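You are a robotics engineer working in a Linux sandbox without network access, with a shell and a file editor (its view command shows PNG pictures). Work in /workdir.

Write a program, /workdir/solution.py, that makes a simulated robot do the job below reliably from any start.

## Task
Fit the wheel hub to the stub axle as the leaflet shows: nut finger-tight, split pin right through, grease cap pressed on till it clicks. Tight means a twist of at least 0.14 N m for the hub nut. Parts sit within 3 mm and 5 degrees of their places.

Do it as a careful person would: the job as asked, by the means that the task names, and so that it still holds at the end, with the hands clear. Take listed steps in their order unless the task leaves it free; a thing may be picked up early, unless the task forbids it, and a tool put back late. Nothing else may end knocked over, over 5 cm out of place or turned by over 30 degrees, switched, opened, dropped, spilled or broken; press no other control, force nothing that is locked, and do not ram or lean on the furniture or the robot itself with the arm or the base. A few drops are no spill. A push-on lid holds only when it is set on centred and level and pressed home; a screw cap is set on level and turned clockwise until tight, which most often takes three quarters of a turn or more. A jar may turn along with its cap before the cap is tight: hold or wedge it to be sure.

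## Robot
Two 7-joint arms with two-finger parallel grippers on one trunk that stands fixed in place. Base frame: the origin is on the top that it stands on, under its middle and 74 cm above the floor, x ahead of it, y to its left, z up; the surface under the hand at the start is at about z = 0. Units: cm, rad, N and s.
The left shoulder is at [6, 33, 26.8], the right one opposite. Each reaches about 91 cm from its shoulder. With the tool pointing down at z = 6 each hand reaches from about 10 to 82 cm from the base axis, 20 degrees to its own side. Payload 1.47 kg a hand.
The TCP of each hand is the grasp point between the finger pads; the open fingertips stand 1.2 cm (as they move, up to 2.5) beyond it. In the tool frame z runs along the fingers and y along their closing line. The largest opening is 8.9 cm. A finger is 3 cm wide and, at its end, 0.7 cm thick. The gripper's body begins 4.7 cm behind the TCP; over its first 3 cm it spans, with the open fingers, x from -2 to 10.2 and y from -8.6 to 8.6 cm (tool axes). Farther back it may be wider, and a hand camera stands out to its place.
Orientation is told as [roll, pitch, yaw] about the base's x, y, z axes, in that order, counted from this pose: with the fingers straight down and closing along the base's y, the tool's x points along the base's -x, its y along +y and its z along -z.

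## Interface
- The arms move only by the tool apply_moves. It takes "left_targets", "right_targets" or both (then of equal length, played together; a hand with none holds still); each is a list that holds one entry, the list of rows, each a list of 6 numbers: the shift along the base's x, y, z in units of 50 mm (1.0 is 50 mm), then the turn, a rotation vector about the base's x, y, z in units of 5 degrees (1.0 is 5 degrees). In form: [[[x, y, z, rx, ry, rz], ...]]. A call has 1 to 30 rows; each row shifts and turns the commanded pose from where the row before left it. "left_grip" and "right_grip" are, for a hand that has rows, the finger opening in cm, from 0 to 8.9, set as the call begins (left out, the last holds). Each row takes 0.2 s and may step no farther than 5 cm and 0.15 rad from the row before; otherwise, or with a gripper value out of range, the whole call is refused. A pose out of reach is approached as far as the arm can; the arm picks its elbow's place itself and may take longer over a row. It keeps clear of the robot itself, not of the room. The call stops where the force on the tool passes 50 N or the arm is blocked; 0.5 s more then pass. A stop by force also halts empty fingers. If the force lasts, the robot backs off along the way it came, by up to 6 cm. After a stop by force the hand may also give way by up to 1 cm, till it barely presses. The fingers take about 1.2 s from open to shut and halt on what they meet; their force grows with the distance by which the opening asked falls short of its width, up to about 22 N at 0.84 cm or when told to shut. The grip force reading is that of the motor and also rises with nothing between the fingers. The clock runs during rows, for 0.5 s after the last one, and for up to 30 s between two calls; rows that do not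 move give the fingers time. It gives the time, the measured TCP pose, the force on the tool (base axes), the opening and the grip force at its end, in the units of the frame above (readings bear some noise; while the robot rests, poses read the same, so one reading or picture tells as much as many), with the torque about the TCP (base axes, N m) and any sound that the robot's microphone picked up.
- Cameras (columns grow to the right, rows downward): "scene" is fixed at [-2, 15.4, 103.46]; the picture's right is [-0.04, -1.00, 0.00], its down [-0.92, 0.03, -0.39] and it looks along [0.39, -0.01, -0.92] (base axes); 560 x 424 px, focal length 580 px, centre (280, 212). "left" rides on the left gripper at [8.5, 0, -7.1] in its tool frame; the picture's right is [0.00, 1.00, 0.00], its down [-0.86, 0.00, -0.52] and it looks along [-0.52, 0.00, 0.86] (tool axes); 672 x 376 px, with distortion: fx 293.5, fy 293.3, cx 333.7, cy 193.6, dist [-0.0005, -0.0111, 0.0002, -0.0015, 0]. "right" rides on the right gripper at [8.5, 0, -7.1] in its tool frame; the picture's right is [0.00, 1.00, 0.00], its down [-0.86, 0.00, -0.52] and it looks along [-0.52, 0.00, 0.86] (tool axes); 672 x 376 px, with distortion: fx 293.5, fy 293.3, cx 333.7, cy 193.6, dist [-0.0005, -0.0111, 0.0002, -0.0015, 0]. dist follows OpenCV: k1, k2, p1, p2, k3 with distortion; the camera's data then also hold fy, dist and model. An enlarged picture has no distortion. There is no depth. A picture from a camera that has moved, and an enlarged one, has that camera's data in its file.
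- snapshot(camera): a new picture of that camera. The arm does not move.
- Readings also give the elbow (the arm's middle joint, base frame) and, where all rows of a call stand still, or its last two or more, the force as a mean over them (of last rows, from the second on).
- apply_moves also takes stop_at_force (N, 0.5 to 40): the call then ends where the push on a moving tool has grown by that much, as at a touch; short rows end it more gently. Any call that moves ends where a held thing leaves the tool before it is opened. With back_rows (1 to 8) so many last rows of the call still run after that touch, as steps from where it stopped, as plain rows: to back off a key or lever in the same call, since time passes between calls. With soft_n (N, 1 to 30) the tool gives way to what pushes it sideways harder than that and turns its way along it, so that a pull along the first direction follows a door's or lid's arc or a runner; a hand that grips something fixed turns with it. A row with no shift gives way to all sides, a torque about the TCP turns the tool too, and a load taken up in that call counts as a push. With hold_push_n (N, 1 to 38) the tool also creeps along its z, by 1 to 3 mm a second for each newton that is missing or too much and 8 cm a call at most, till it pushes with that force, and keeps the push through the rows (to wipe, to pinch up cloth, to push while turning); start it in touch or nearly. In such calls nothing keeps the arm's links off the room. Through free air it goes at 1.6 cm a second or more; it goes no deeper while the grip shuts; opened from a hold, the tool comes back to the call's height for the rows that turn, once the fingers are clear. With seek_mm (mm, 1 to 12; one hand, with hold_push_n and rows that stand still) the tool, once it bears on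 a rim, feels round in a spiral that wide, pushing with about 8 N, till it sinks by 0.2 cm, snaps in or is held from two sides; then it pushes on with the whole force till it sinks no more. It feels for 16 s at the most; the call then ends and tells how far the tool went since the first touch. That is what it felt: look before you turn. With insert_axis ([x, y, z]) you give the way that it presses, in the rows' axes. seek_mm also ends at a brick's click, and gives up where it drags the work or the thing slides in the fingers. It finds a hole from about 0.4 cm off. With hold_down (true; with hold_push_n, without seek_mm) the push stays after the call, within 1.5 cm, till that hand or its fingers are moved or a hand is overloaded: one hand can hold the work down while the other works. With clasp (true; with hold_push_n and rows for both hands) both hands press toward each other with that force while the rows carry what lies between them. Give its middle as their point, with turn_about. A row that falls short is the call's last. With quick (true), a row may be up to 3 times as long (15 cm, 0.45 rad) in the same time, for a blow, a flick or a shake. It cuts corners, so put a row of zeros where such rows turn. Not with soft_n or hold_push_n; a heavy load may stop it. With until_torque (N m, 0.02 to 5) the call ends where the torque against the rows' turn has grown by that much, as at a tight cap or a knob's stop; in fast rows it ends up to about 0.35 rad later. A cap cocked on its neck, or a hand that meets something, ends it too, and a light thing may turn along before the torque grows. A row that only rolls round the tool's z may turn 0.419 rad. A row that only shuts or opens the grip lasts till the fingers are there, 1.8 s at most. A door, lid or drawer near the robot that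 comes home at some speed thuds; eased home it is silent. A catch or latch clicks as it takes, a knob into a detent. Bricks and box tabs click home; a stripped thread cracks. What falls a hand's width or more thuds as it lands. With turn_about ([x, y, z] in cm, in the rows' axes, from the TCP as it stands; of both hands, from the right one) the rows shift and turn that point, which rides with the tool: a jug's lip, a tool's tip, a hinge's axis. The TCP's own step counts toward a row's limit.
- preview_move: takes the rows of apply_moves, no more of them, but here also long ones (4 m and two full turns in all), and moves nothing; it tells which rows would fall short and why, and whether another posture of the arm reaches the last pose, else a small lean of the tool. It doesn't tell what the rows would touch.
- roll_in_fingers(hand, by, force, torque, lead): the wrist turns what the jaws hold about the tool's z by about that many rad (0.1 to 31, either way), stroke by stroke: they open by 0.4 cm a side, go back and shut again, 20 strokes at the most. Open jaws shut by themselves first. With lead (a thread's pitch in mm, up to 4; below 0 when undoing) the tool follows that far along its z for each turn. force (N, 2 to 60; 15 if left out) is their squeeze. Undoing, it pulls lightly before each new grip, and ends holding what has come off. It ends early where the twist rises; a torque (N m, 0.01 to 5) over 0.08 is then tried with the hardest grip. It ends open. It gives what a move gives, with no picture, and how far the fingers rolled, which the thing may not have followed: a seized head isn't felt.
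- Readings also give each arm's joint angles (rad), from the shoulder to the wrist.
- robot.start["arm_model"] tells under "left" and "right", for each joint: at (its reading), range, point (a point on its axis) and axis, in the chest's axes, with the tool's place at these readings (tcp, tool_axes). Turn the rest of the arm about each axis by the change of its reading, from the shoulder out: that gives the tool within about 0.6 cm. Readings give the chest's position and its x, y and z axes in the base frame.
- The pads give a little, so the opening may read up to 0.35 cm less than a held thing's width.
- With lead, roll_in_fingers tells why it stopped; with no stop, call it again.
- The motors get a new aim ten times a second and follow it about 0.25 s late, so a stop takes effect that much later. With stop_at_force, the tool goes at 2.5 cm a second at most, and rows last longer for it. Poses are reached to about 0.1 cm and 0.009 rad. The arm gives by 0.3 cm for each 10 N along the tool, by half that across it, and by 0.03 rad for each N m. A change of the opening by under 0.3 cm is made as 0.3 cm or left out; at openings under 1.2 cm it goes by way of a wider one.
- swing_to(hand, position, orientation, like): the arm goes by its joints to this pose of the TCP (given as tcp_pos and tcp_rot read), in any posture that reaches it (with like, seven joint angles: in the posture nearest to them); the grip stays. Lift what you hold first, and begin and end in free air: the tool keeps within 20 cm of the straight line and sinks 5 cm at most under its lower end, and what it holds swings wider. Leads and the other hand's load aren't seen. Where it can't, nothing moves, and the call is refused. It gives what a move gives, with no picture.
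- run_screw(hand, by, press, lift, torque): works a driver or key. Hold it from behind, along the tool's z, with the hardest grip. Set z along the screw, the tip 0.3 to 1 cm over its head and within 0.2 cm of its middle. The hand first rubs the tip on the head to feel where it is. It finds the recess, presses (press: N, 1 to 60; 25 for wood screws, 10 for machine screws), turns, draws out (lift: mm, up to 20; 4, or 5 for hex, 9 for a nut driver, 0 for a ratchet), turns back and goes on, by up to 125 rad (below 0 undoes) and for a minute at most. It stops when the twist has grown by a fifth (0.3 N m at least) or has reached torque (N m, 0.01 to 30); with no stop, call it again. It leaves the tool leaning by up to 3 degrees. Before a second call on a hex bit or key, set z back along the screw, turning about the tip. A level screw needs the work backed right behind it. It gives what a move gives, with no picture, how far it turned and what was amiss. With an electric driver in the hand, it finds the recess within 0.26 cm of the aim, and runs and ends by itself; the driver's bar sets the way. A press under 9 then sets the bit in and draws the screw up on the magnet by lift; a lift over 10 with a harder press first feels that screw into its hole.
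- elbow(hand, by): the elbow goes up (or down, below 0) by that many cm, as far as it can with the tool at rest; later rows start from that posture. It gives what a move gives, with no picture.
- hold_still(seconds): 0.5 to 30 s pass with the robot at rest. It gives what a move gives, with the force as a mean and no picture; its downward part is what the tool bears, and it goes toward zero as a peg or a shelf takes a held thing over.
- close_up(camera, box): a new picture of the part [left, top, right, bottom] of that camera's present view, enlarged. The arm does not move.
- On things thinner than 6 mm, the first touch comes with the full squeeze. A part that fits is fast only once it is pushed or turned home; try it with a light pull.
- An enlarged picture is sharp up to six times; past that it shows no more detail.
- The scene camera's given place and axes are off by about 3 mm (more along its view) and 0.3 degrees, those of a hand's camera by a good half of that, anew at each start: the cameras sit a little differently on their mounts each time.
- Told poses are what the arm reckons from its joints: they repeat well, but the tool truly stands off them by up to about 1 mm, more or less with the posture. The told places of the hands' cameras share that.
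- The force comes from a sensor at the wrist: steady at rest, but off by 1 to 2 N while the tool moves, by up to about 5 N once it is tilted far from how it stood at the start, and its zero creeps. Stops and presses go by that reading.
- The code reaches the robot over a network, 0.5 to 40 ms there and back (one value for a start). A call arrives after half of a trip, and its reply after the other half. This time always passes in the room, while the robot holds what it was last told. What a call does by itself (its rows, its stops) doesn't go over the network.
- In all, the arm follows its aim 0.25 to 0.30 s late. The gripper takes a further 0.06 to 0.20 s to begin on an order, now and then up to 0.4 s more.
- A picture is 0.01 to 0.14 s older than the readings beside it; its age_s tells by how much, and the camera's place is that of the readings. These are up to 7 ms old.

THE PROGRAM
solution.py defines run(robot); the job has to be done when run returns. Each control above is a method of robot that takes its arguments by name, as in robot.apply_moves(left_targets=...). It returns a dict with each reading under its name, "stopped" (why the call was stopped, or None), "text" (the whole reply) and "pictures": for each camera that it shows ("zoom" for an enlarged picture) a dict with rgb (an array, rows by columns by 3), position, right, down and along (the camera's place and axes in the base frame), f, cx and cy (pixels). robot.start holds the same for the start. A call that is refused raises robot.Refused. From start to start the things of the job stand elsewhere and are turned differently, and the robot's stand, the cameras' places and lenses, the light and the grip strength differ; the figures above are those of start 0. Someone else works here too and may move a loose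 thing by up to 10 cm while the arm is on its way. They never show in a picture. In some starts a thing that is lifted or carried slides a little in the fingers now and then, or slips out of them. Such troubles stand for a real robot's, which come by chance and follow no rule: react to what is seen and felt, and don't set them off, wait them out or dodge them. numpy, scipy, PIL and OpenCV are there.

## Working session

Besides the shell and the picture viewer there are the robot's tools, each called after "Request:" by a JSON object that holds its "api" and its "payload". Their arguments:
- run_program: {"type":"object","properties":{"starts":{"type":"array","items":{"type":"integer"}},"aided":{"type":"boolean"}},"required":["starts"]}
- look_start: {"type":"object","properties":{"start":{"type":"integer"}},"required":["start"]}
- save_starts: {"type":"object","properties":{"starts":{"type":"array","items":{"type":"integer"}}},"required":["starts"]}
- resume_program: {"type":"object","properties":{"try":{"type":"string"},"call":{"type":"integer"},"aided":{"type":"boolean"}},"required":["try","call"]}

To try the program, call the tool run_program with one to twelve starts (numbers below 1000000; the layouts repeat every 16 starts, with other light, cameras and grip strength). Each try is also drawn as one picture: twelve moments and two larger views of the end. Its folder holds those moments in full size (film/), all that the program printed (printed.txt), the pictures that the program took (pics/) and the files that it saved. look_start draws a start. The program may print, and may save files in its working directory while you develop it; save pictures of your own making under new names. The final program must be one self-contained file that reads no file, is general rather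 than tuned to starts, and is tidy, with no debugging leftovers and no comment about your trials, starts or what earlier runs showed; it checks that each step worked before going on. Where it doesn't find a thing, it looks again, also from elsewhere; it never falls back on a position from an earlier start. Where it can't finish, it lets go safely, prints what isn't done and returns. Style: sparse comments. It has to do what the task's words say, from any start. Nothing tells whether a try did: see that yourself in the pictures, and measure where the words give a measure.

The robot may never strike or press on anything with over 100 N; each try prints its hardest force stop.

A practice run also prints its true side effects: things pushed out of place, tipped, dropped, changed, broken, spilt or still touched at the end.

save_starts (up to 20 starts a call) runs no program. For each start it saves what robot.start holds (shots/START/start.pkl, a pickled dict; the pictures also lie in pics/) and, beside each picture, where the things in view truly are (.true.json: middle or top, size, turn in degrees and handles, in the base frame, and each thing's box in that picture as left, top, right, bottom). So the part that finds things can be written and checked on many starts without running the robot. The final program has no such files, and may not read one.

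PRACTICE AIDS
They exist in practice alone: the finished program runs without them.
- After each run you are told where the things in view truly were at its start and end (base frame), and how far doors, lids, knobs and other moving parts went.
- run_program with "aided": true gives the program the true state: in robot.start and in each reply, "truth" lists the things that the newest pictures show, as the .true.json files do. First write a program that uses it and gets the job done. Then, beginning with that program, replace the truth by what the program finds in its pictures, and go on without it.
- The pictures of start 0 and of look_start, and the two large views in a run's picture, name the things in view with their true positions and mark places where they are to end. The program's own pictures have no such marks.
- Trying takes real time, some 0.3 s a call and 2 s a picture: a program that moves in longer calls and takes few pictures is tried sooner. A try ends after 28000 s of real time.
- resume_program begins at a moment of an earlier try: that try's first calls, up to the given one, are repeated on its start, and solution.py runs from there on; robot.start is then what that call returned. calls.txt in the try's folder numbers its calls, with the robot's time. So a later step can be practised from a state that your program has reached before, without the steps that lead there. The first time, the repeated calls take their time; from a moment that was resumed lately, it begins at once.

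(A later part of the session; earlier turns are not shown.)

Request:
{"api": "run_program", "payload": {"starts": [124,125,126,127,128,129,130,131,132,133,134,136], "aided": true}}

```text
start 124: the program ran to its end; ended at 734 s after 445 calls; force stops 0; side effects: none; picture: runs/063_start124/film.png
truly, at the start (base frame, cm): brown grease seal middle [14.7, -6.4, 0.4], turned -11.0 degrees; large taper bearing middle [42.5, 7.7, 0.8], turned -37.0 degrees; black bearing spacer middle [19.4, -17.9, 1.1], turned -1.0 degrees; wheel hub middle [40.9, -11.0, 2.7], turned -163.0 degrees; small taper bearing middle [6.8, -20.9, 0.7], turned 69.0 degrees; thrust washer middle [42.6, -48.3, 1.5], turned -98.0 degrees; slotted nut lock middle [29.6, -57.7, 0.9], turned -114.0 degrees; split pin middle [41.8, -54.4, 1.5], turned -98.0 degrees; orange centring ring middle [21.1, -28.2, 0.5], turned -53.0 degrees; hub nut middle [31.1, -37.7, 0.5], turned 123.0 degrees; grease cap middle [42.0, -37.8, 1.9], turned 174.0 degrees; ribbed parts rest middle [42.2, -51.5, 0.7], turned -98.0 degrees; leaflet middle [63.1, -29.9, 13.3], turned -81.0 degrees
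truly, at the end (base frame, cm): brown grease seal middle [35.0, -27.0, 4.6], turned -67.0 degrees; large taper bearing middle [35.0, -27.0, 5.8], turned -51.0 degrees; black bearing spacer middle [35.0, -27.0, 7.6], turned -36.0 degrees; wheel hub middle [35.0, -27.0, 7.8], turned -178.0 degrees; small taper bearing middle [35.0, -27.0, 9.5], turned -14.0 degrees; thrust washer middle [34.9, -27.0, 10.4], turned -24.0 degrees; slotted nut lock middle [35.0, -27.0, 11.9], turned 30.0 degrees; split pin middle [35.1, -26.9, 12.2], turned -90.0 degrees; orange centring ring middle [35.0, -26.9, 8.6], turned -103.0 degrees; hub nut middle [35.0, -27.0, 11.2], turned -120.0 degrees; grease cap middle [35.0, -27.0, 11.6], turned -91.0 degrees
TROUBLE 426.9 a part slipped out of the fingers

start 125: the program ran to its end; ended at 1052 s after 596 calls; force stops 0; side effects: none; picture: runs/063_start125/film.png
truly, at the start (base frame, cm): brown grease seal middle [14.7, -14.1, 0.4], turned -85.0 degrees; large taper bearing middle [23.7, -24.7, 0.8], turned 64.0 degrees; black bearing spacer middle [17.2, 12.5, 1.1], turned -51.0 degrees; wheel hub middle [23.0, 2.7, 2.7], turned 59.0 degrees; small taper bearing middle [8.2, 4.2, 0.7], turned 36.0 degrees; thrust washer middle [46.6, -32.1, 1.5], turned -72.0 degrees; slotted nut lock middle [29.4, -19.8, 0.9], turned 3.0 degrees; split pin middle [48.5, -38.0, 1.5], turned -72.0 degrees; orange centring ring middle [62.2, -28.0, 0.5], turned 29.0 degrees; hub nut middle [35.1, -22.6, 0.5], turned -109.0 degrees; grease cap middle [44.9, -12.7, 1.9], turned 86.0 degrees; ribbed parts rest middle [47.6, -35.3, 0.7], turned -72.0 degrees; leaflet middle [56.9, 4.1, 13.3], turned -55.0 degrees
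truly, at the end (base frame, cm): brown grease seal middle [29.7, -8.5, 4.6], turned -113.0 degrees; large taper bearing middle [29.7, -8.5, 5.8], turned -40.0 degrees; black bearing spacer middle [29.7, -8.5, 7.6], turned 14.0 degrees; wheel hub middle [29.7, -8.5, 7.8], turned 46.0 degrees; thrust washer middle [29.7, -8.5, 10.4], turned 19.0 degrees; slotted nut lock middle [29.7, -8.5, 11.9], turned 15.0 degrees; split pin middle [29.6, -8.4, 12.2], turned -45.0 degrees; orange centring ring middle [29.7, -8.5, 8.6], turned 61.0 degrees; hub nut middle [29.7, -8.5, 11.2], turned -15.0 degrees; grease cap middle [29.7, -8.5, 11.6], turned 132.0 degrees
TROUBLE 191.8 a part slipped out of the fingers
TROUBLE 487.8 a part slipped out of the fingers
TROUBLE 838.6 a part slipped out of the fingers

start 126: the program ran to its end; ended at 632 s after 411 calls; force stops 0; side effects: none; picture: runs/063_start126/film.png
truly, at the start (base frame, cm): brown grease seal middle [21.5, 26.3, 0.4], turned -40.0 degrees; large taper bearing middle [67.8, 35.9, 0.8], turned 151.0 degrees; black bearing spacer middle [45.2, 34.3, 1.1], turned -121.0 degrees; wheel hub middle [53.0, 27.3, 2.7], turned 133.0 degrees; small taper bearing middle [25.9, 46.1, 0.7], turned 32.0 degrees; thrust washer middle [20.2, 12.2, 1.5], turned -139.0 degrees; slotted nut lock middle [39.4, 14.4, 0.9], turned -54.0 degrees; split pin middle [15.5, 8.1, 1.5], turned -139.0 degrees; orange centring ring middle [19.5, -19.7, 0.5], turned 62.0 degrees; hub nut middle [10.4, 12.7, 0.5], turned 129.0 degrees; grease cap middle [32.8, 8.3, 1.9], turned -87.0 degrees; leaflet middle [55.0, 3.1, 13.3], turned -133.0 degrees; ribbed parts rest middle [17.7, 10.0, 0.7], turned -139.0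 degrees
truly, at the end (base frame, cm): brown grease seal middle [33.9, 19.8, 4.6], turned -89.0 degrees; black bearing spacer middle [33.9, 19.8, 7.6], turned -131.0 degrees; wheel hub middle [33.9, 19.8, 7.8], turned 47.0 degrees; small taper bearing middle [33.9, 19.8, 9.5], turned -49.0 degrees; slotted nut lock middle [34.0, 19.8, 11.9], turned -15.0 degrees; orange centring ring middle [33.9, 19.8, 8.6], turned 7.0 degrees; hub nut middle [33.9, 19.8, 11.2], turned -165.0 degrees; grease cap middle [33.9, 19.8, 11.6], turned -57.0 degrees

start 127: the program ran to its end; ended at 690 s after 433 calls; force stops 0; side effects: none; picture: runs/063_start127/film.png
truly, at the start (base frame, cm): brown grease seal middle [23.4, -19.8, 0.4], turned 163.0 degrees; large taper bearing middle [31.5, -1.8, 0.8], turned 69.0 degrees; black bearing spacer middle [3.4, 13.4, 1.1], turned -46.0 degrees; wheel hub middle [20.8, 4.6, 2.7], turned -60.0 degrees; small taper bearing middle [32.3, -24.9, 0.7], turned -74.0 degrees; thrust washer middle [53.9, -25.0, 1.5], turned -59.0 degrees; slotted nut lock middle [43.5, -31.4, 0.9], turned 25.0 degrees; split pin middle [57.1, -30.3, 1.5], turned -59.0 degrees; orange centring ring middle [68.6, -36.8, 0.5], turned -178.0 degrees; hub nut middle [42.4, -24.8, 0.5], turned 58.0 degrees; grease cap middle [46.3, -14.5, 1.9], turned 61.0 degrees; leaflet middle [51.9, 4.3, 13.3], turned -51.0 degrees
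truly, at the end (base frame, cm): brown grease seal middle [33.2, -12.0, 4.6], turned 176.0 degrees; large taper bearing middle [33.2, -12.0, 5.8], turned 166.0 degrees; wheel hub middle [33.3, -12.0, 7.8], turned -43.0 degrees; small taper bearing middle [33.2, -12.0, 9.5], turned 39.0 degrees; thrust washer middle [33.2, -12.1, 10.4], turned 19.0 degrees; slotted nut lock middle [33.2, -12.1, 11.9], turned 75.0 degrees; orange centring ring middle [33.3, -12.0, 8.6], turned -127.0 degrees; hub nut middle [33.2, -12.0, 11.2], turned 165.0 degrees; grease cap middle [33.3, -12.0, 11.6], turned -118.0 degrees
TROUBLE 94.0 the hand could not get at the grease seal
TROUBLE 605.0 a part slipped out of the fingers

start 128: the program ran to its end; ended at 544 s after 369 calls; force stops 0; side effects: none; picture: runs/063_start128/film.png
truly, at the start (base frame, cm): brown grease seal middle [30.3, 34.1, 0.4], turned -131.0 degrees; large taper bearing middle [57.2, 23.4, 0.8], turned 108.0 degrees; black bearing spacer middle [37.2, 23.3, 1.1], turned 34.0 degrees; wheel hub middle [47.9, 13.7, 2.7], turned 133.0 degrees; small taper bearing middle [46.4, 41.8, 0.7], turned -117.0 degrees; thrust washer middle [30.2, -6.7, 1.5], turned -117.0 degrees; slotted nut lock middle [18.1, 12.1, 0.9], turned 91.0 degrees; split pin middle [27.4, -12.2, 1.5], turned -117.0 degrees; orange centring ring middle [12.4, 19.0, 0.5], turned -136.0 degrees; hub nut middle [12.6, 6.0, 0.5], turned -91.0 degrees; grease cap middle [26.4, 5.5, 1.9], turned -73.0 degrees; leaflet middle [60.0, -0.7, 13.3], turned -140.0 degrees; ribbed parts rest middle [28.7, -9.6, 0.7], turned -117.0 degrees
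truly, at the end (base frame, cm): brown grease seal middle [33.9, 12.8, 4.6], turned -159.0 degrees; large taper bearing middle [33.9, 12.8, 5.8], turned 79.0 degrees; black bearing spacer middle [33.9, 12.7, 7.6], turned -36.0 degrees; wheel hub middle [33.9, 12.8, 7.8], turned 137.0 degrees; small taper bearing middle [33.9, 12.8, 9.5], turned -172.0 degrees; thrust washer middle [33.9, 12.8, 10.4], turned -72.0 degrees; split pin middle [34.0, 12.8, 12.2], turned -135.0 degrees; orange centring ring middle [33.9, 12.8, 8.6], turned -117.0 degrees; grease cap middle [33.9, 12.8, 11.6], turned -8.0 degrees

start 129: the program ran to its end; ended at 690 s after 453 calls; force stops 0; side effects: none; picture: runs/063_start129/film.png
truly, at the start (base frame, cm): brown grease seal middle [10.9, -18.9, 0.4], turned 91.0 degrees; large taper bearing middle [25.4, 5.6, 0.8], turned 139.0 degrees; black bearing spacer middle [26.6, -24.0, 1.1], turned -148.0 degrees; wheel hub middle [28.7, -8.5, 2.7], turned -29.0 degrees; small taper bearing middle [19.6, -29.3, 0.7], turned 65.0 degrees; thrust washer middle [55.1, -36.1, 1.5], turned -13.0 degrees; slotted nut lock middle [45.3, -50.9, 0.9], turned 125.0 degrees; split pin middle [61.2, -37.5, 1.5], turned -13.0 degrees; orange centring ring middle [39.3, -38.3, 0.5], turned -68.0 degrees; hub nut middle [35.3, -49.0, 0.5], turned 42.0 degrees; grease cap middle [42.5, -13.0, 1.9], turned -44.0 degrees; leaflet middle [56.7, -4.3, 13.3], turned -43.0 degrees
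truly, at the end (base frame, cm): brown grease seal middle [33.2, -19.1, 4.6], turned 11.0 degrees; large taper bearing middle [33.2, -19.1, 5.8], turned -146.0 degrees; black bearing spacer middle [33.2, -19.1, 7.6], turned 17.0 degrees; wheel hub middle [33.2, -19.2, 7.8], turned 46.0 degrees; small taper bearing middle [33.2, -19.1, 9.5], turned 121.0 degrees; thrust washer middle [33.2, -19.1, 10.4], turned 37.0 degrees; slotted nut lock middle [33.3, -19.1, 11.9], turned -165.0 degrees; orange centring ring middle [33.2, -19.2, 8.6], turned -14.0 degrees; hub nut middle [33.2, -19.1, 11.2], turned 105.0 degrees; grease cap middle [33.2, -19.2, 11.6], turned 10.0 degrees
TROUBLE 150.6 a part slipped out of the fingers
TROUBLE 232.9 a part slipped out of the fingers

start 130: the program ran to its end; ended at 657 s after 435 calls; force stops 0; side effects: none; picture: runs/063_start130/film.png
truly, at the start (base frame, cm): brown grease seal middle [28.4, 16.0, 0.4], turned 12.0 degrees; large taper bearing middle [17.5, -20.6, 0.8], turned -170.0 degrees; black bearing spacer middle [21.1, -13.2, 1.1], turned -130.0 degrees; wheel hub middle [42.2, -8.3, 2.7], turned 63.0 degrees; small taper bearing middle [24.1, 6.3, 0.7], turned -98.0 degrees; thrust washer middle [31.2, -54.2, 1.5], turned -120.0 degrees; slotted nut lock middle [42.2, -44.5, 0.9], turned 127.0 degrees; orange centring ring middle [45.5, -52.2, 0.5], turned -73.0 degrees; hub nut middle [21.3, -29.2, 0.5], turned 98.0 degrees; grease cap middle [34.0, -44.3, 1.9], turned 136.0 degrees; ribbed parts rest middle [29.5, -57.0, 0.7], turned -120.0 degrees; leaflet middle [62.6, -29.1, 13.3], turned -94.0 degrees
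truly, at the end (base frame, cm): brown grease seal middle [35.0, -27.0, 4.6], turned -8.0 degrees; large taper bearing middle [35.0, -27.0, 5.8], turned 90.0 degrees; black bearing spacer middle [35.0, -27.0, 7.6], turned 131.0 degrees; wheel hub middle [34.9, -27.0, 7.8], turned 2.0 degrees; small taper bearing middle [35.0, -27.0, 9.5], turned -163.0 degrees; thrust washer middle [35.0, -27.0, 10.4], turned -26.0 degrees; slotted nut lock middle [34.9, -27.0, 11.9], turned -149.0 degrees; split pin middle [35.0, -26.8, 12.2], turned -90.0 degrees; orange centring ring middle [34.9, -27.0, 8.6], turned -50.0 degrees; hub nut middle [35.0, -27.0, 11.2], turned 60.0 degrees; grease cap middle [34.9, -27.0, 11.6], turned 156.0 degrees
TROUBLE 97.5 the fingers missed the grease seal
TROUBLE 225.4 a part slipped out of the fingers

start 131: the program ran to its end; ended at 685 s after 445 calls; force stops 0; side effects: none; picture: runs/063_start131/film.png
truly, at the start (base frame, cm): brown grease seal middle [14.5, 24.8, 0.4], turned -71.0 degrees; large taper bearing middle [37.4, 47.8, 0.8], turned 4.0 degrees; black bearing spacer middle [30.0, 44.7, 1.1], turned 105.0 degrees; wheel hub middle [29.5, 33.2, 2.7], turned -29.0 degrees; thrust washer middle [22.0, 3.4, 1.5], turned -118.0 degrees; slotted nut lock middle [11.5, -4.0, 0.9], turned -28.0 degrees; orange centring ring middle [25.1, -12.9, 0.5], turned 69.0 degrees; hub nut middle [4.7, 17.2, 0.5], turned -38.0 degrees; grease cap middle [20.3, 13.5, 1.9], turned -40.0 degrees; leaflet middle [52.9, 17.7, 13.3], turned -100.0 degrees; ribbed parts rest middle [20.4, 0.5, 0.7], turned -118.0 degrees
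truly, at the end (base frame, cm): brown grease seal middle [25.0, 23.0, 4.6], turned -115.0 degrees; large taper bearing middle [25.0, 23.0, 5.8], turned -61.0 degrees; black bearing spacer middle [25.0, 23.0, 7.6], turned 30.0 degrees; wheel hub middle [25.0, 23.0, 7.8], turned -88.0 degrees; small taper bearing middle [25.0, 23.0, 9.5], turned -81.0 degrees; slotted nut lock middle [25.0, 23.1, 11.9], turned -89.0 degrees; orange centring ring middle [25.0, 23.0, 8.6], turned 134.0 degrees; hub nut middle [25.0, 23.0, 11.2], turned 0.0 degrees; grease cap middle [25.0, 23.0, 11.6], turned 50.0 degrees

start 132: the program ran to its end; ended at 615 s after 403 calls; force stops 0; side effects: none; picture: runs/063_start132/film.png
truly, at the start (base frame, cm): brown grease seal middle [21.5, -21.1, 0.4], turned -90.0 degrees; large taper bearing middle [18.7, -1.3, 0.8], turned -144.0 degrees; black bearing spacer middle [17.5, -10.9, 1.1], turned -33.0 degrees; wheel hub middle [33.2, -4.7, 2.7], turned 96.0 degrees; small taper bearing middle [14.2, 13.0, 0.7], turned 156.0 degrees; thrust washer middle [58.4, -31.8, 1.5], turned -52.0 degrees; slotted nut lock middle [42.3, -43.3, 0.9], turned 137.0 degrees; split pin middle [62.2, -36.7, 1.5], turned -52.0 degrees; orange centring ring middle [74.3, -28.6, 0.5], turned 37.0 degrees; hub nut middle [42.0, -36.3, 0.5], turned -85.0 degrees; grease cap middle [33.7, -28.4, 1.9], turned -53.0 degrees; leaflet middle [58.0, 4.6, 13.3], turned -50.0 degrees
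truly, at the end (base frame, cm): brown grease seal middle [36.8, -15.5, 4.6], turned -9.0 degrees; large taper bearing middle [36.8, -15.6, 5.8], turned 140.0 degrees; black bearing spacer middle [36.8, -15.6, 7.6], turned -64.0 degrees; wheel hub middle [36.7, -15.6, 7.8], turned 47.0 degrees; small taper bearing middle [36.8, -15.6, 9.5], turned 145.0 degrees; thrust washer middle [36.8, -15.6, 10.4], turned 18.0 degrees; slotted nut lock middle [36.8, -15.5, 11.9], turned -164.0 degrees; orange centring ring middle [36.7, -15.6, 8.6], turned 77.0 degrees; hub nut middle [36.8, -15.6, 11.2], turned -15.0 degrees; grease cap middle [36.7, -15.6, 11.6], turned -33.0 degrees

start 133: the program ran to its end; ended at 530 s after 352 calls; force stops 0; side effects: none; picture: runs/063_start133/film.png
truly, at the start (base frame, cm): brown grease seal middle [26.1, 48.0, 0.4], turned 19.0 degrees; large taper bearing middle [44.4, 38.7, 0.8], turned 136.0 degrees; black bearing spacer middle [26.3, 36.0, 1.1], turned -104.0 degrees; wheel hub middle [49.8, 24.4, 2.7], turned 132.0 degrees; small taper bearing middle [60.0, 33.7, 0.7], turned 122.0 degrees; thrust washer middle [13.9, 8.5, 1.5], turned -114.0 degrees; slotted nut lock middle [12.4, 16.3, 0.9], turned 165.0 degrees; orange centring ring middle [40.1, 8.9, 0.5], turned 174.0 degrees; hub nut middle [37.2, 27.0, 0.5], turned -26.0 degrees; grease cap middle [24.3, 13.6, 1.9], turned -123.0 degrees; leaflet middle [54.7, -0.2, 13.3], turned -132.0 degrees; ribbed parts rest middle [12.6, 5.5, 0.7], turned -114.0 degrees
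truly, at the end (base frame, cm): brown grease seal middle [33.9, 19.8, 4.6], turned -45.0 degrees; large taper bearing middle [33.9, 19.8, 5.8], turned 118.0 degrees; black bearing spacer middle [33.9, 19.8, 7.6], turned -143.0 degrees; wheel hub middle [33.9, 19.8, 7.8], turned 137.0 degrees; small taper bearing middle [33.9, 19.8, 9.5], turned 78.0 degrees; thrust washer middle [33.9, 19.8, 10.4], turned -70.0 degrees; slotted nut lock middle [34.0, 19.8, 11.9], turned -135.0 degrees; split pin middle [34.0, 19.8, 12.2], turned -135.0 degrees; orange centring ring middle [33.9, 19.8, 8.6], turned -130.0 degrees; hub nut middle [33.9, 19.8, 11.2], turned -106.0 degrees; grease cap middle [33.9, 19.8, 11.6], turned -3.0 degrees

start 134: the program ran to its end; ended at 746 s after 476 calls; force stops 0; side effects: none; picture: runs/063_start134/film.png
truly, at the start (base frame, cm): brown grease seal middle [17.1, -1.2, 0.4], turned 71.0 degrees; large taper bearing middle [44.1, -20.9, 0.8], turned -22.0 degrees; black bearing spacer middle [25.9, -20.8, 1.1], turned 67.0 degrees; wheel hub middle [30.1, -6.7, 2.7], turned -142.0 degrees; small taper bearing middle [37.8, 0.9, 0.7], turned 130.0 degrees; thrust washer middle [64.8, -20.6, 1.5], turned -39.0 degrees; slotted nut lock middle [35.4, -38.2, 0.9], turned 5.0 degrees; split pin middle [69.6, -24.6, 1.5], turned -39.0 degrees; orange centring ring middle [58.0, -26.3, 0.5], turned -162.0 degrees; hub nut middle [36.7, -25.7, 0.5], turned -160.0 degrees; grease cap middle [48.8, -13.5, 1.9], turned -60.0 degrees; leaflet middle [54.7, 10.0, 13.3], turned -50.0 degrees
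truly, at the end (base frame, cm): brown grease seal middle [36.7, -15.6, 4.6], turned 23.0 degrees; large taper bearing middle [36.8, -15.6, 5.8], turned -111.0 degrees; black bearing spacer middle [36.8, -15.6, 7.6], turned 37.0 degrees; wheel hub middle [36.7, -15.6, 7.8], turned 134.0 degrees; small taper bearing middle [36.8, -15.6, 9.5], turned 89.0 degrees; thrust washer middle [36.8, -15.6, 10.4], turned 20.0 degrees; slotted nut lock middle [36.7, -15.6, 11.9], turned 15.0 degrees; orange centring ring middle [36.8, -15.6, 8.6], turned -122.0 degrees; hub nut middle [36.8, -15.6, 11.2], turned -15.0 degrees; grease cap middle [36.7, -15.6, 11.8], turned -51.0 degrees
TROUBLE 463.0 the split pin is not right through its hole
TROUBLE 507.6 the split pin could not be lifted
TROUBLE 510.4 a part slipped out of the fingers
TROUBLE 563.6 the split pin could not be lifted
TROUBLE 672.9 a part slipped out of the fingers

start 136: the program ran to its end; ended at 1370 s after 748 calls; force stops 0; side effects: none; picture: runs/063_start136/film.png
truly, at the start (base frame, cm): brown grease seal middle [23.2, 19.7, 0.4], turned -66.0 degrees; large taper bearing middle [25.2, -19.8, 0.8], turned 165.0 degrees; black bearing spacer middle [16.3, -23.6, 1.1], turned 88.0 degrees; wheel hub middle [23.7, 0.9, 2.7], turned 83.0 degrees; small taper bearing middle [45.5, -4.4, 0.7], turned -126.0 degrees; thrust washer middle [43.4, -23.3, 1.5], turned -36.0 degrees; slotted nut lock middle [69.7, -32.2, 0.9], turned 18.0 degrees; split pin middle [48.3, -27.0, 1.5], turned -36.0 degrees; orange centring ring middle [45.6, -39.5, 0.5], turned 99.0 degrees; hub nut middle [36.5, -30.7, 0.5], turned -22.0 degrees; grease cap middle [50.9, -16.2, 1.9], turned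 118.0 degrees; ribbed parts rest middle [46.0, -25.3, 0.7], turned -36.0 degrees; leaflet middle [60.0, 1.4, 13.3], turned -45.0 degrees
truly, at the end (base frame, cm): brown grease seal middle [36.8, -15.5, 4.6], turned -127.0 degrees; large taper bearing middle [36.7, -15.6, 5.8], turned 145.0 degrees; black bearing spacer middle [36.7, -15.6, 7.6], turned 80.0 degrees; wheel hub middle [36.7, -15.6, 7.8], turned 47.0 degrees; small taper bearing middle [36.7, -15.6, 9.5], turned 88.0 degrees; thrust washer middle [36.8, -15.5, 10.4], turned 2.0 degrees; slotted nut lock middle [36.7, -15.5, 11.9], turned 69.0 degrees; split pin middle [36.6, -15.5, 12.2], turned -45.0 degrees; orange centring ring middle [36.7, -15.6, 8.6], turned 153.0 degrees; hub nut middle [36.8, -15.6, 11.2], turned -15.0 degrees; grease cap middle [36.7, -15.6, 11.6], turned 169.0 degrees
TROUBLE 126.1 a part slipped out of the fingers
TROUBLE 326.5 a part slipped out of the fingers
TROUBLE 378.5 a part slipped out of the fingers
TROUBLE 703.0 the split pin is not right through its hole
TROUBLE 812.9 the split pin could not be lifted
TROUBLE 815.6 a part slipped out of the fingers
TROUBLE 1025.6 the split pin does not go into its hole
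TROUBLE 1097.4 a part slipped out of the fingers
```

```bash
cd /workdir && wc -l src/*.py && cat dev/lg && dev/lg 063_start134 655 800 200
```

```text
    87 src/a_geom.py
   227 src/b_view.py
   217 src/c_parts.py
   115 src/d_find.py
   105 src/d_stray.py
   107 src/e_room.py
   230 src/f_arm.py
   226 src/g_bench.py
   318 src/h_job.py
   319 src/h_stray.py
   338 src/i_job.py
  2289 total
#!/bin/bash
# lg run t0 t1
awk -v a=$2 -v b=$3 '$1+0>=a && $1+0<=b' /workdir/runs/$1*/log.txt | sed -e 's/  */ /g; s/\[ /[/g; s/ \]/]/g; s/apply_moves //; s/ -> None//; s/hand out of reach, approached as far as the arm can/OOR/; s/stopped in row/st/; s/ (\(left\|right\) hand)//; s/, /,/g' | cut -c1-${4:-250}
 655.0 lower foot [-0. 0.01 10.59] p[36.62 -15.56 12.83] F[0.1 -0.5 -0.1] Mz-0.01 o5.92 g27.4
 657.8 axle_in -> [36.66 -15.56 -0.07] from [36.66 -15.57 -0.07]
 657.8 on_axle -> <centring ring [36.66 -15.57 8.08] -0.0 q0.57> True #422 A0.52[36.61 -15.6 8.3]t17 B0.57[36.66 -15.57 8.08]t0 TRUE [36.7,-15.6,8.6] z[8.1,9.1] yaw -122.0 tilt 0
 657.8 fit ======== centring ring #422
 657.8 state grease cap #422
 657.8 plan_grasp -> <right turn 235 lean 0 shift 0> 
 663.5 approach -> <grease cap [48.73 -13.44 -0.03] -0.0 q0.78> <right turn 235 lean 0 shift 0> #426 TRUE [48.8,-13.5,1.9] z[0.0,3.9] yaw -60.0 tilt 0
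 671.1 #431 [48.74,-13.44,10.86] F [-0.2,-0.7,0.2] ['st 5: the held thing left the tool']
 672.9 TROUBLE in pick : a part slipped out of the fingers p[48.74 -13.44 10.86] F[-0.2 -0.7 0.2] Mz0.0 o3.36 g1.2
 674.7 put_back #432
 698.8 fit_stray -> <grease cap [48.32 -13.25 -0.14] 0.4 q0.50> #449 n3 at [48.05 -13.19 1.] span 3.8
 698.8 track_down -> <grease cap [48.32 -13.25 -0.14] 0.4 q0.50> #449 TRUE [48.4,-13.3,1.9] z[0.0,3.9] yaw -76.0 tilt 0
 698.8 plan_grasp -> <right turn 205 lean 0 shift 0> 
 698.8 plan_grasp -> <right turn 200 lean 0 shift 0> 
 712.3 approach -> <grease cap [48.32 -13.21 -0.02] -0.0 q0.84> <right turn 200 lean 0 shift 0> #453 TRUE [48.4,-13.3,1.9] z[0.0,3.9] yaw -76.0 tilt 0
 722.3 pick -> <hold [-0.03 -0. 3.86] pitch 0.4 yaw -0.2> p[48.36 -13.18 10.84] F[0.2 -0.8 -0.9] Mz0.01 o4.88 g27.3
 726.1 measure_hold -> <hold [0.08 -0. 3.88] pitch 0.2 yaw -0.2> #463 A0.59[36.74 -15.48 13.76]t0 B0.68[36.66 -15.57 13.69]t0 o4.88 g27.3 was [-0.03 -0. 3.86] TRUE [36.7,-15.6,15.8] z[13.8,17.7] yaw -
 727.8 #466 [36.59,-15.59,13.61] F [0.3,-0.6,0.9] ['st 15: touch']
 731.5 lower foot [0.02 0.04 9.8] p[36.59 -15.59 13.61] F[0.3 -0.6 0.9] Mz0.01 o4.88 g27.1
 731.5 #467 [36.59,-15.6,13.6] F [0.1,-0.7,0.6] ['heard: snap']
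 734.1 on_axle -> <grease cap [36.66 -15.6 9.74] -0.0 q0.81> True #469 A0.38[36.84 -15.43 10.37]t7 B0.81[36.66 -15.6 9.74]t0 TRUE [36.7,-15.6,11.8] z[9.8,13.7] yaw -51.0 tilt 0
 741.1 fit ======== grease cap #474
```

```bash
cd /workdir && cat src/i_job.py
```

```text
# ---------------------------------------------------------------- the job

NUT_SEAT, THREAD_LEAD, TIGHT = 10.7, 0.15, 0.27
HUB_TOP, JOURNAL_TOP, PLATE_TOP = HUB.seat + HUB.height, 8.3, 4.18
PIN_PAST_MIDDLE = 0.12


def fit_on_axle(view, kind, axle, seat):
    """The part where it fits best on the axle, at its seat or caught higher up."""
    shaft = None if kind is CAP else column(axle, 0.8, AXLE_TOP)
    rims = circles(kind.rims, bearing(view.place - axle))

    def attempt(foot, tilt, spread):
        axes = turned(tilt)
        if kind.marks:
            axes = max((axes @ turned(UP * yaw) for yaw in np.arange(0, kind.period, 0.02)),
                       key=lambda turn: search(view, kind.marks, [foot], 0.05, turn)[0])
        return refine(view, kind, foot, axes, np.eye(3), spread + [0.1 * bool(kind.marks)], hidden_by=shaft)

    starts = []
    for tilt, towards in [(0, 0), *product((0.14, 0.27, 0.4, 0.53), np.arange(12) * PI / 6)]:
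        span, play = (AXLE_TOP - seat - 0.3) / 2, (0.75 if kind in (SEAL, RING) else 0.15) * bool(tilt)
        feet = lattice(axle + (AXLE_TOP - span) * UP, (span, play), 0.075, UP, heading(towards))
        scores = search(view, rims, feet, 0.06, turned(tilt * heading(towards + PI / 2)))
        starts.append((scores.max(), feet[scores.argmax()], tilt * heading(towards + PI / 2)))
    starts.sort(key=lambda start: -start[0])
    caught = best(attempt(foot, tilt, [0.08, 0.08, 0.2, 0.1, 0.1]) for _, foot, tilt in starts[:6])
    seated = attempt(place_rims(view, kind.rims, axle + seat * UP, 0), 0 * UP, [0.1, 0.1, 0.05, 0.005, 0.005])
    quality, foot, axes = caught if caught[0] > max(seated[0] + 0.18, 0.56) else seated
    return Thing(kind, foot, bearing(axes[:, 0]), quality, np.cross(UP, axes[:, 2]))


def fit_in_hole(view, axle, yaw):
    """The split pin where it fits best in the axle's hole, pointing about that way."""
    eyes = lattice(axle + PIN.seat * UP - 2.1 * heading(yaw), (1.0, 0.3), 0.04, heading(yaw), heading(yaw + PI / 2))
    fits = []
    for roll in (0, 0.26, -0.26):
        rolled = turned([roll, 0, 0])
        eye = eyes[search(view, circles(PIN.rims), eyes, 0.04, turned(UP * yaw) @ rolled).argmax()]
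        for axes in (turned(UP * yaw), turned(UP * bearing(axle - eye))):
            fits.append(refine(view, PIN, eye, axes @ rolled, axes, [0.15, 0.1, 0.02, 0.05, 0.02, 0.05],
                               hidden_by=column(axle, 1.0, AXLE_TOP)))
    quality, eye, axes = best(fits)
    return Thing(PIN, eye, bearing(axes[:, 0]), quality)


class Job(Rescue):
    def __init__(self, robot):
        super().__init__(robot)
        self.nut = None

    def square_yaws(self, kind):
        """The yaws at which the part is in its place and the fingers pass between the hub's studs."""
        step = kind.period or (PI / 2 if HUB not in self.to_fit else PI / 12)
        return self.hole + np.arange(0, 2 * PI - 0.1, step)

    def easiest(self, position, yaws):
        """The upright tool's axes at the yaw that suits the arm best there."""
        return min(map(tool_axes, yaws), key=lambda axes: self.awkwardness(position, axes)
                   + 0.2 * np.linalg.norm(turn_between(self.arm.aim_axes, axes)))

    def lowest(self, grasp, axes):
        """How low the tool can go on the axle before its palm or its fingertips land."""
        ground = AXLE_TOP if grasp.by_wall else HUB_TOP if grasp.kind in (SMALL, WASHER) else 0
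        tips = (hand_points([grasp.width]) @ axes[2]).min()
        return self.arm.axle[2] + max(AXLE_TOP - PALM, ground + 0.08 - tips)

    def lower(self, hold, yaw):
        """Threads the part down the axle as far as it and the hand can go; where it catches, lines it up anew."""
        arm, kind = self.arm, hold.kind
        over = arm.axle + (AXLE_TOP + 0.8) * UP
        end = HUB_TOP + 0.05 if kind is RING else kind.seat - 0.3
        for attempt in range(7):
            aside = 0.1 * (attempt > 1) * heading(1.26 * attempt)
            position, axes = hold.tool_pose(arm.axle + aside + end * UP, yaw)
            position[2] = max(position[2], self.lowest(hold.grasp, axes))
            arm.move(at_height(position, arm.aim[2]))
            for force in (4, 7):
                arm.move(position, step=0.3, stop_at_force=force)
                if arm.position[2] < position[2] + 0.5:
                    if kind is RING and not arm.stopped:
                        self.centre(hold, position, axes)
                    return
            arm.move(at_height(arm.aim, hold.tool_pose(over, yaw)[0][2]), step=0.5, stop_at_force=12)
            hold = self.line_up(hold, over, yaw)
        raise Trouble(f"the {kind.name} does not go down the axle")

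    def centre(self, hold, position, axes):
        """The joints go in small steps: tries aims round about, till the part hangs within a hair of where it should."""
        arm = self.arm
        for count in range(20):
            miss = at_height(position + axes @ hold.offset - hold.foot(arm), 0)
            if flat(miss) < 0.022 + 0.001 * count:
                break
            arm.aim = arm.aim - 0.3 * miss
            arm.move(position + 0.05 * (count % 3) * UP, turned(0.005 * heading(2.4 * count)) @ axes)

    def look_at_axle(self, height, half, from_aside=False):
        """A close picture of the axle at that height, from over it with the hand open."""
        arm = self.arm
        position = arm.axle + LOOK_HEIGHT * UP
        yaws = yaw_and_lean(arm.aim_axes)[0] + np.array([PI, -PI]) / 2 if from_aside else self.square_yaws(HUB)
        if from_aside or np.linalg.norm(arm.position - position) > 2 or flat(arm.axes[:, 2]) > 0.45:
            self.travel(position, self.easiest(position, yaws), 6.0)
        elif arm.opening < 4:
            arm.grip(6.0)
        return arm.close_up(arm.axle + height * UP, half)

    def on_axle(self, kind, seat):
        """The part as it shows on the axle (None if it does not), and whether it sits at that height."""
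        height, half = (seat + kind.height + AXLE_TOP) / 2, max(kind.radius + 1, (AXLE_TOP - seat) / 2)
        for from_aside, least in ((False, 0.42), (True, 0.48)):
            view = self.look_at_axle(height, half, from_aside)
            axle = self.arm.axle if kind is CAP else axle_in(view, self.arm.axle)
            thing = fit_on_axle(view, kind, axle, seat)
            if thing.quality > least:
                square = kind not in (HUB, LOCK) or abs(wrap(thing.yaw - self.hole, kind.period)) < 0.08
                return thing, square and not self.caught(thing, seat) and flat(thing.foot - axle) < 0.25
        return None, False

    def caught(self, thing, seat):
        return abs(thing.foot[2] - self.arm.axle[2] - seat) > 0.25 or flat(thing.up) > 0.08

    def press_down(self, thing):
        """Sets a cocked part level with a light push of both fingertips, astride the axle."""
        arm, kind = self.arm, thing.kind
        top = thing.foot[2] + kind.height + kind.radius * flat(thing.up)
        astride, ledge = kind.astride, {LARGE: JOURNAL_TOP + 0.15, SMALL: HUB_TOP + 0.1}.get(kind, 0)
        if kind is RING and top > HUB_TOP + 0.3:
            astride, ledge = 4.7, HUB_TOP + 0.05
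        floor = max(kind.seat + kind.height - 0.2, ledge)
        end = arm.axle + max(floor + tip_reach(astride), AXLE_TOP - PALM) * UP
        yaws = bearing(thing.up) + np.array([PI, -PI]) / 2
        if kind is RING or flat(thing.up) < 0.04:
            yaws = sorted(self.square_yaws(kind), key=lambda yaw: abs(wrap(yaw - yaws[0], PI)))[:2]
        self.travel(at_height(end, LOOK_HEIGHT), self.easiest(end, yaws), astride)
        arm.move(at_height(end, max(end[2], top + tip_reach(astride) + 0.5)), step=0.5, stop_at_force=4)
        arm.move(end, step=0.15, stop_at_force=8)
        arm.move(at_height(end, LOOK_HEIGHT), step=1.5)

    def push(self, point, way, run_up):
        """Pushes sideways with the edge of the shut fingertips, until that has come to the point."""
        arm = self.arm
        end = point - FINGER_HALF_WIDTH * way + tip_reach(0) * UP
        start = end - run_up * way
        self.travel(at_height(start, LOOK_HEIGHT), self.easiest(start, bearing(way) + np.array([0, PI])), 0)
        if arm.move(start, step=0.4, stop_at_force=3) and arm.trim():
            arm.move(end, step=0.1, stop_at_force=4)
            arm.move(start, step=0.5)
        arm.move(at_height(arm.aim, LOOK_HEIGHT), step=1.5)

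    def nudge(self, seal):
        """Pushes the seal's low side in, where it lies askew on its seat and out of reach of a grip."""
        out = unit(at_height(seal.up if flat(seal.up) > 0.04 else seal.foot - self.arm.axle, 0))
        self.push(self.arm.axle + (SEAL.radius - 0.1) * out + (PLATE_TOP + 0.15) * UP, -out, 1.0)

    def seat_on_axle(self, kind):
        """As on_axle, after helping the part down where it has caught."""
        thing, sits = self.on_axle(kind, kind.seat)
        for _ in range(3):
            if not (thing and self.caught(thing, kind.seat)) or kind is RING and flat(thing.centre - self.arm.axle) > 0.35:
                break
            (self.nudge if kind is SEAL and thing.foot[2] < 6 else self.press_down)(thing)
            thing, sits = self.on_axle(kind, kind.seat)
        return thing, sits

    def retake(self, thing):
        """Takes hold of a part that hangs on the axle, across the way that it leans."""
        arm, kind = self.arm, thing.kind
        ways = [Grasp(kind, arm, yaw - self.hole * bool(kind.marks)) for yaw in self.square_yaws(kind)]
        grasp = min(ways, key=lambda way: self.awkwardness(*way.pose(thing)) + 30 * abs(way.pose(thing)[1][:, 1] @ thing.up))
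        position, axes = grasp.pose(thing)
        position[2] = max(position[2] - 0.4 * (grasp.on_ground or kind is RING), self.lowest(grasp, axes))
        self.travel(at_height(position, LOOK_HEIGHT), axes, grasp.opening)
        arm.move(position, step=0.4, stop_at_force=3)
        return self.take_hold(thing, grasp)

    def left_at_axle(self, kind, tried):
        """Whether the last attempt ended at the axle without the part in the hand."""
        return tried and kind not in self.loose and flat(self.arm.position - self.axle) < 12

    def slide_on(self, kind, tried):
        """Threads the part on to the axle, from the bench or from where it has caught, and checks that it sits."""
        thing, sits = self.seat_on_axle(kind) if self.left_at_axle(kind, tried) else (None, False)
        if not sits:
            hold = self.retake(thing) if thing else self.take(kind, tried)
            over = self.arm.axle + (AXLE_TOP + 0.8) * UP
            hold, yaw = self.bring(hold, lambda _: over, dict.fromkeys(self.square_yaws(kind), 0))
            self.lower(hold, yaw)
            self.let_go(hold)
            thing, sits = self.seat_on_axle(kind)
        if not sits:
            raise Trouble(f"the {kind.name} does not sit in its place")
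        return thing

    def tighten(self, nut):
        """Runs the nut down stroke by stroke, then turns it on until the twist is well over what is asked."""
        arm = self.arm
        position, points = arm.axle + (NUT_SEAT + 0.35 + tip_reach(NUT.width)) * UP, hand_points([3.5])
        outward = arm.outward_yaw(arm.axle)
        rolls = np.linspace(-WRIST_RANGE, WRIST_RANGE, 30)
        clear = [arm.clearance(position, tool_axes(outward - roll), points, self.room) > 0 for roll in rolls]
        runs, _ = ndimage.label(clear)
        first, last = rolls[runs == np.bincount(runs, clear).argmax()][[0, -1]] + [0.1, -0.1]
        roll = first + (outward - nut.yaw - first) % NUT.period
        self.travel(position + 3 * UP, tool_axes(outward - roll), 3.5)
        if not arm.move(position, step=0.4, stop_at_force=4):
            raise Trouble("the fingers do not get round the hub nut")
        total, full = 0.0, 2 * PI * (NUT.seat - NUT_SEAT) / THREAD_LEAD
        while total < 1.6 * full:
            arm.grip(0)
            if not arm.holding():
                raise Trouble("the fingers missed the hub nut")
            slack, stroke = arm.reading("moment")[2], last - roll
            free = arm.roll(-stroke, 0.4 if total + stroke < 0.85 * full else 0.15,
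                            -THREAD_LEAD * stroke / (2 * PI), until_torque=0.12)
            tight = not free and self.nip_up(slack)
            now = roll + stroke + wrap(outward - yaw_and_lean(arm.axes)[0] - roll - stroke)
            total += max(now - roll, 0.5)
            arm.grip(3.5)
            if tight:
                arm.move(at_height(arm.aim, LOOK_HEIGHT), step=1.5)
                return
            roll = first + (now - first) % NUT.period
            arm.roll(now - roll, rise=position[2] - arm.aim[2])
            if not arm.at(position, tool_axes(outward - roll), 0.1):
                arm.move(position, tool_axes(outward - roll))
        raise Trouble("the hub nut does not come tight")

    def nip_up(self, slack):
        arm = self.arm
        for _ in range(12):
            arm.play([[0, 0, 0, 0, 0, -0.05]] + [np.zeros(6)] * 2)
            twist = arm.reading("moment")[2] - slack
            if twist > TIGHT or twist < 0.06:
                break
        return twist > 0.18

    def fit_nut(self, tried):
        self.nut = self.nut or self.slide_on(NUT, tried)
        self.tighten(self.nut)
        self.nut, sits = self.on_axle(NUT, NUT_SEAT)
        if not sits:
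            raise Trouble("the hub nut is not down on its washer")
        return self.nut

    def insert_pin(self, hold):
        arm, axle = self.arm, self.arm.axle

        def eye(yaw, past, height=HOLE_HEIGHT):
            return axle + (past - EYE_TO_MIDDLE) * heading(yaw) + (height - PIN.height / 2) * UP

        hold, yaw = self.bring(hold, lambda yaw: eye(yaw, -4.0, HOLE_HEIGHT + 1.2), {self.hole: 0, self.hole + PI: 5})
        aside = heading(yaw + PI / 2)
        axle = axle_in(arm.close_up(axle + AXLE_TOP * UP, 2), axle)
        for up, left in ((0, 0), (0.15, 0), (-0.15, 0), (0, 0.13), (0, -0.13), (0.3, 0), (-0.28, 0)):
            miss = up * UP + left * aside
            arm.move(*hold.tool_pose(eye(yaw, -3.5) + miss, yaw), step=0.5)
            if arm.move(*hold.tool_pose(eye(yaw, -1.0) + miss, yaw), step=0.15, stop_at_force=4):
                break
        else:
            arm.move(*hold.tool_pose(eye(yaw, -4.0), yaw), step=0.5)
            raise Trouble("the split pin does not go into its hole")
        arm.move(*hold.tool_pose(eye(yaw, PIN_PAST_MIDDLE) + miss, yaw), step=0.12, stop_at_force=4)
        arm.shift(-0.13 * UP)
        self.let_go(hold)

    def pin_in_hole(self):
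        """The pin as it shows in its hole (None if it does not), and how much farther it has to go."""
        view = self.look_at_axle(HOLE_HEIGHT, 3.2)
        axle = axle_in(view, self.arm.axle)
        pin = max((fit_in_hole(view, axle, self.hole + turn) for turn in (0, PI)), key=lambda pin: pin.quality)
        return pin if pin.quality > 0.25 else None, PIN_PAST_MIDDLE - (pin.middle - axle) @ heading(pin.yaw)

    def fit_pin(self, tried):
        pin, short = self.pin_in_hole() if self.left_at_axle(PIN, tried) else (None, 0)
        if pin is None:
            self.insert_pin(self.take(PIN, tried))
            pin, short = self.pin_in_hole()
        for within in (0.11, 0.14, 0.17):
            if pin and abs(short) > within:
                way = np.sign(short) * heading(pin.yaw)
                self.push(pin.middle + (abs(short) - pin.radius) * way - 0.3 * UP, way, abs(short) + 0.6)
                pin, short = self.pin_in_hole()
        if pin is None or abs(short) > 0.2:
            raise Trouble("the split pin is not right through its hole")
        return pin

    def fit_cap(self, tried):
        cap = self.slide_on(CAP, tried)
        arm = self.arm
        over = arm.axle + (CAP.seat + CAP.height + tip_reach(0) + 0.4) * UP
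        arm.move(at_height(over, arm.aim[2]), tool_axes(yaw_and_lean(arm.aim_axes)[0]))
        arm.grip(0)
        arm.move(over)
        for force in (20, 30, 38):
            arm.play([np.zeros(6)] * 10, hold_push_n=force)
            if arm.clicked:
                break
        arm.move(at_height(arm.aim, LOOK_HEIGHT), step=1.5)
        if not arm.clicked:
            raise Trouble("the grease cap did not click home")
        return cap

    def fit(self, kind):
        special = {NUT: self.fit_nut, PIN: self.fit_pin, CAP: self.fit_cap}
        tried, lost, self.dead_ends = [], 0, []
        for attempts_left in reversed(range(10)):
            try:
                thing = special[kind](tried) if kind in special else self.slide_on(kind, tried)
                break
            except (Trouble, self.arm.robot.Refused) as trouble:
                self.put_back()
                lost += isinstance(trouble, Lost)
                if not attempts_left or lost > 2:
                    raise
                if isinstance(trouble, Lost):
                    self.look_at_axle(AXLE_TOP, 5)
        self.stack += solids_of(thing)
        self.fitted.append(thing)
        self.to_fit.remove(kind)


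def run(robot):
    job = Job(robot)
    try:
        job.find_fixtures()
        job.find_parts()
        for kind in ORDER:
            job.fit(kind)
    except (Trouble, robot.Refused) as trouble:
        print(f"Stopped: {trouble}. Not fitted: {', '.join(kind.name for kind in job.to_fit)}.")
    try:
        job.park()
    except (Trouble, robot.Refused) as trouble:
        print(f"The hand is not drawn back all the way: {trouble}.")
```

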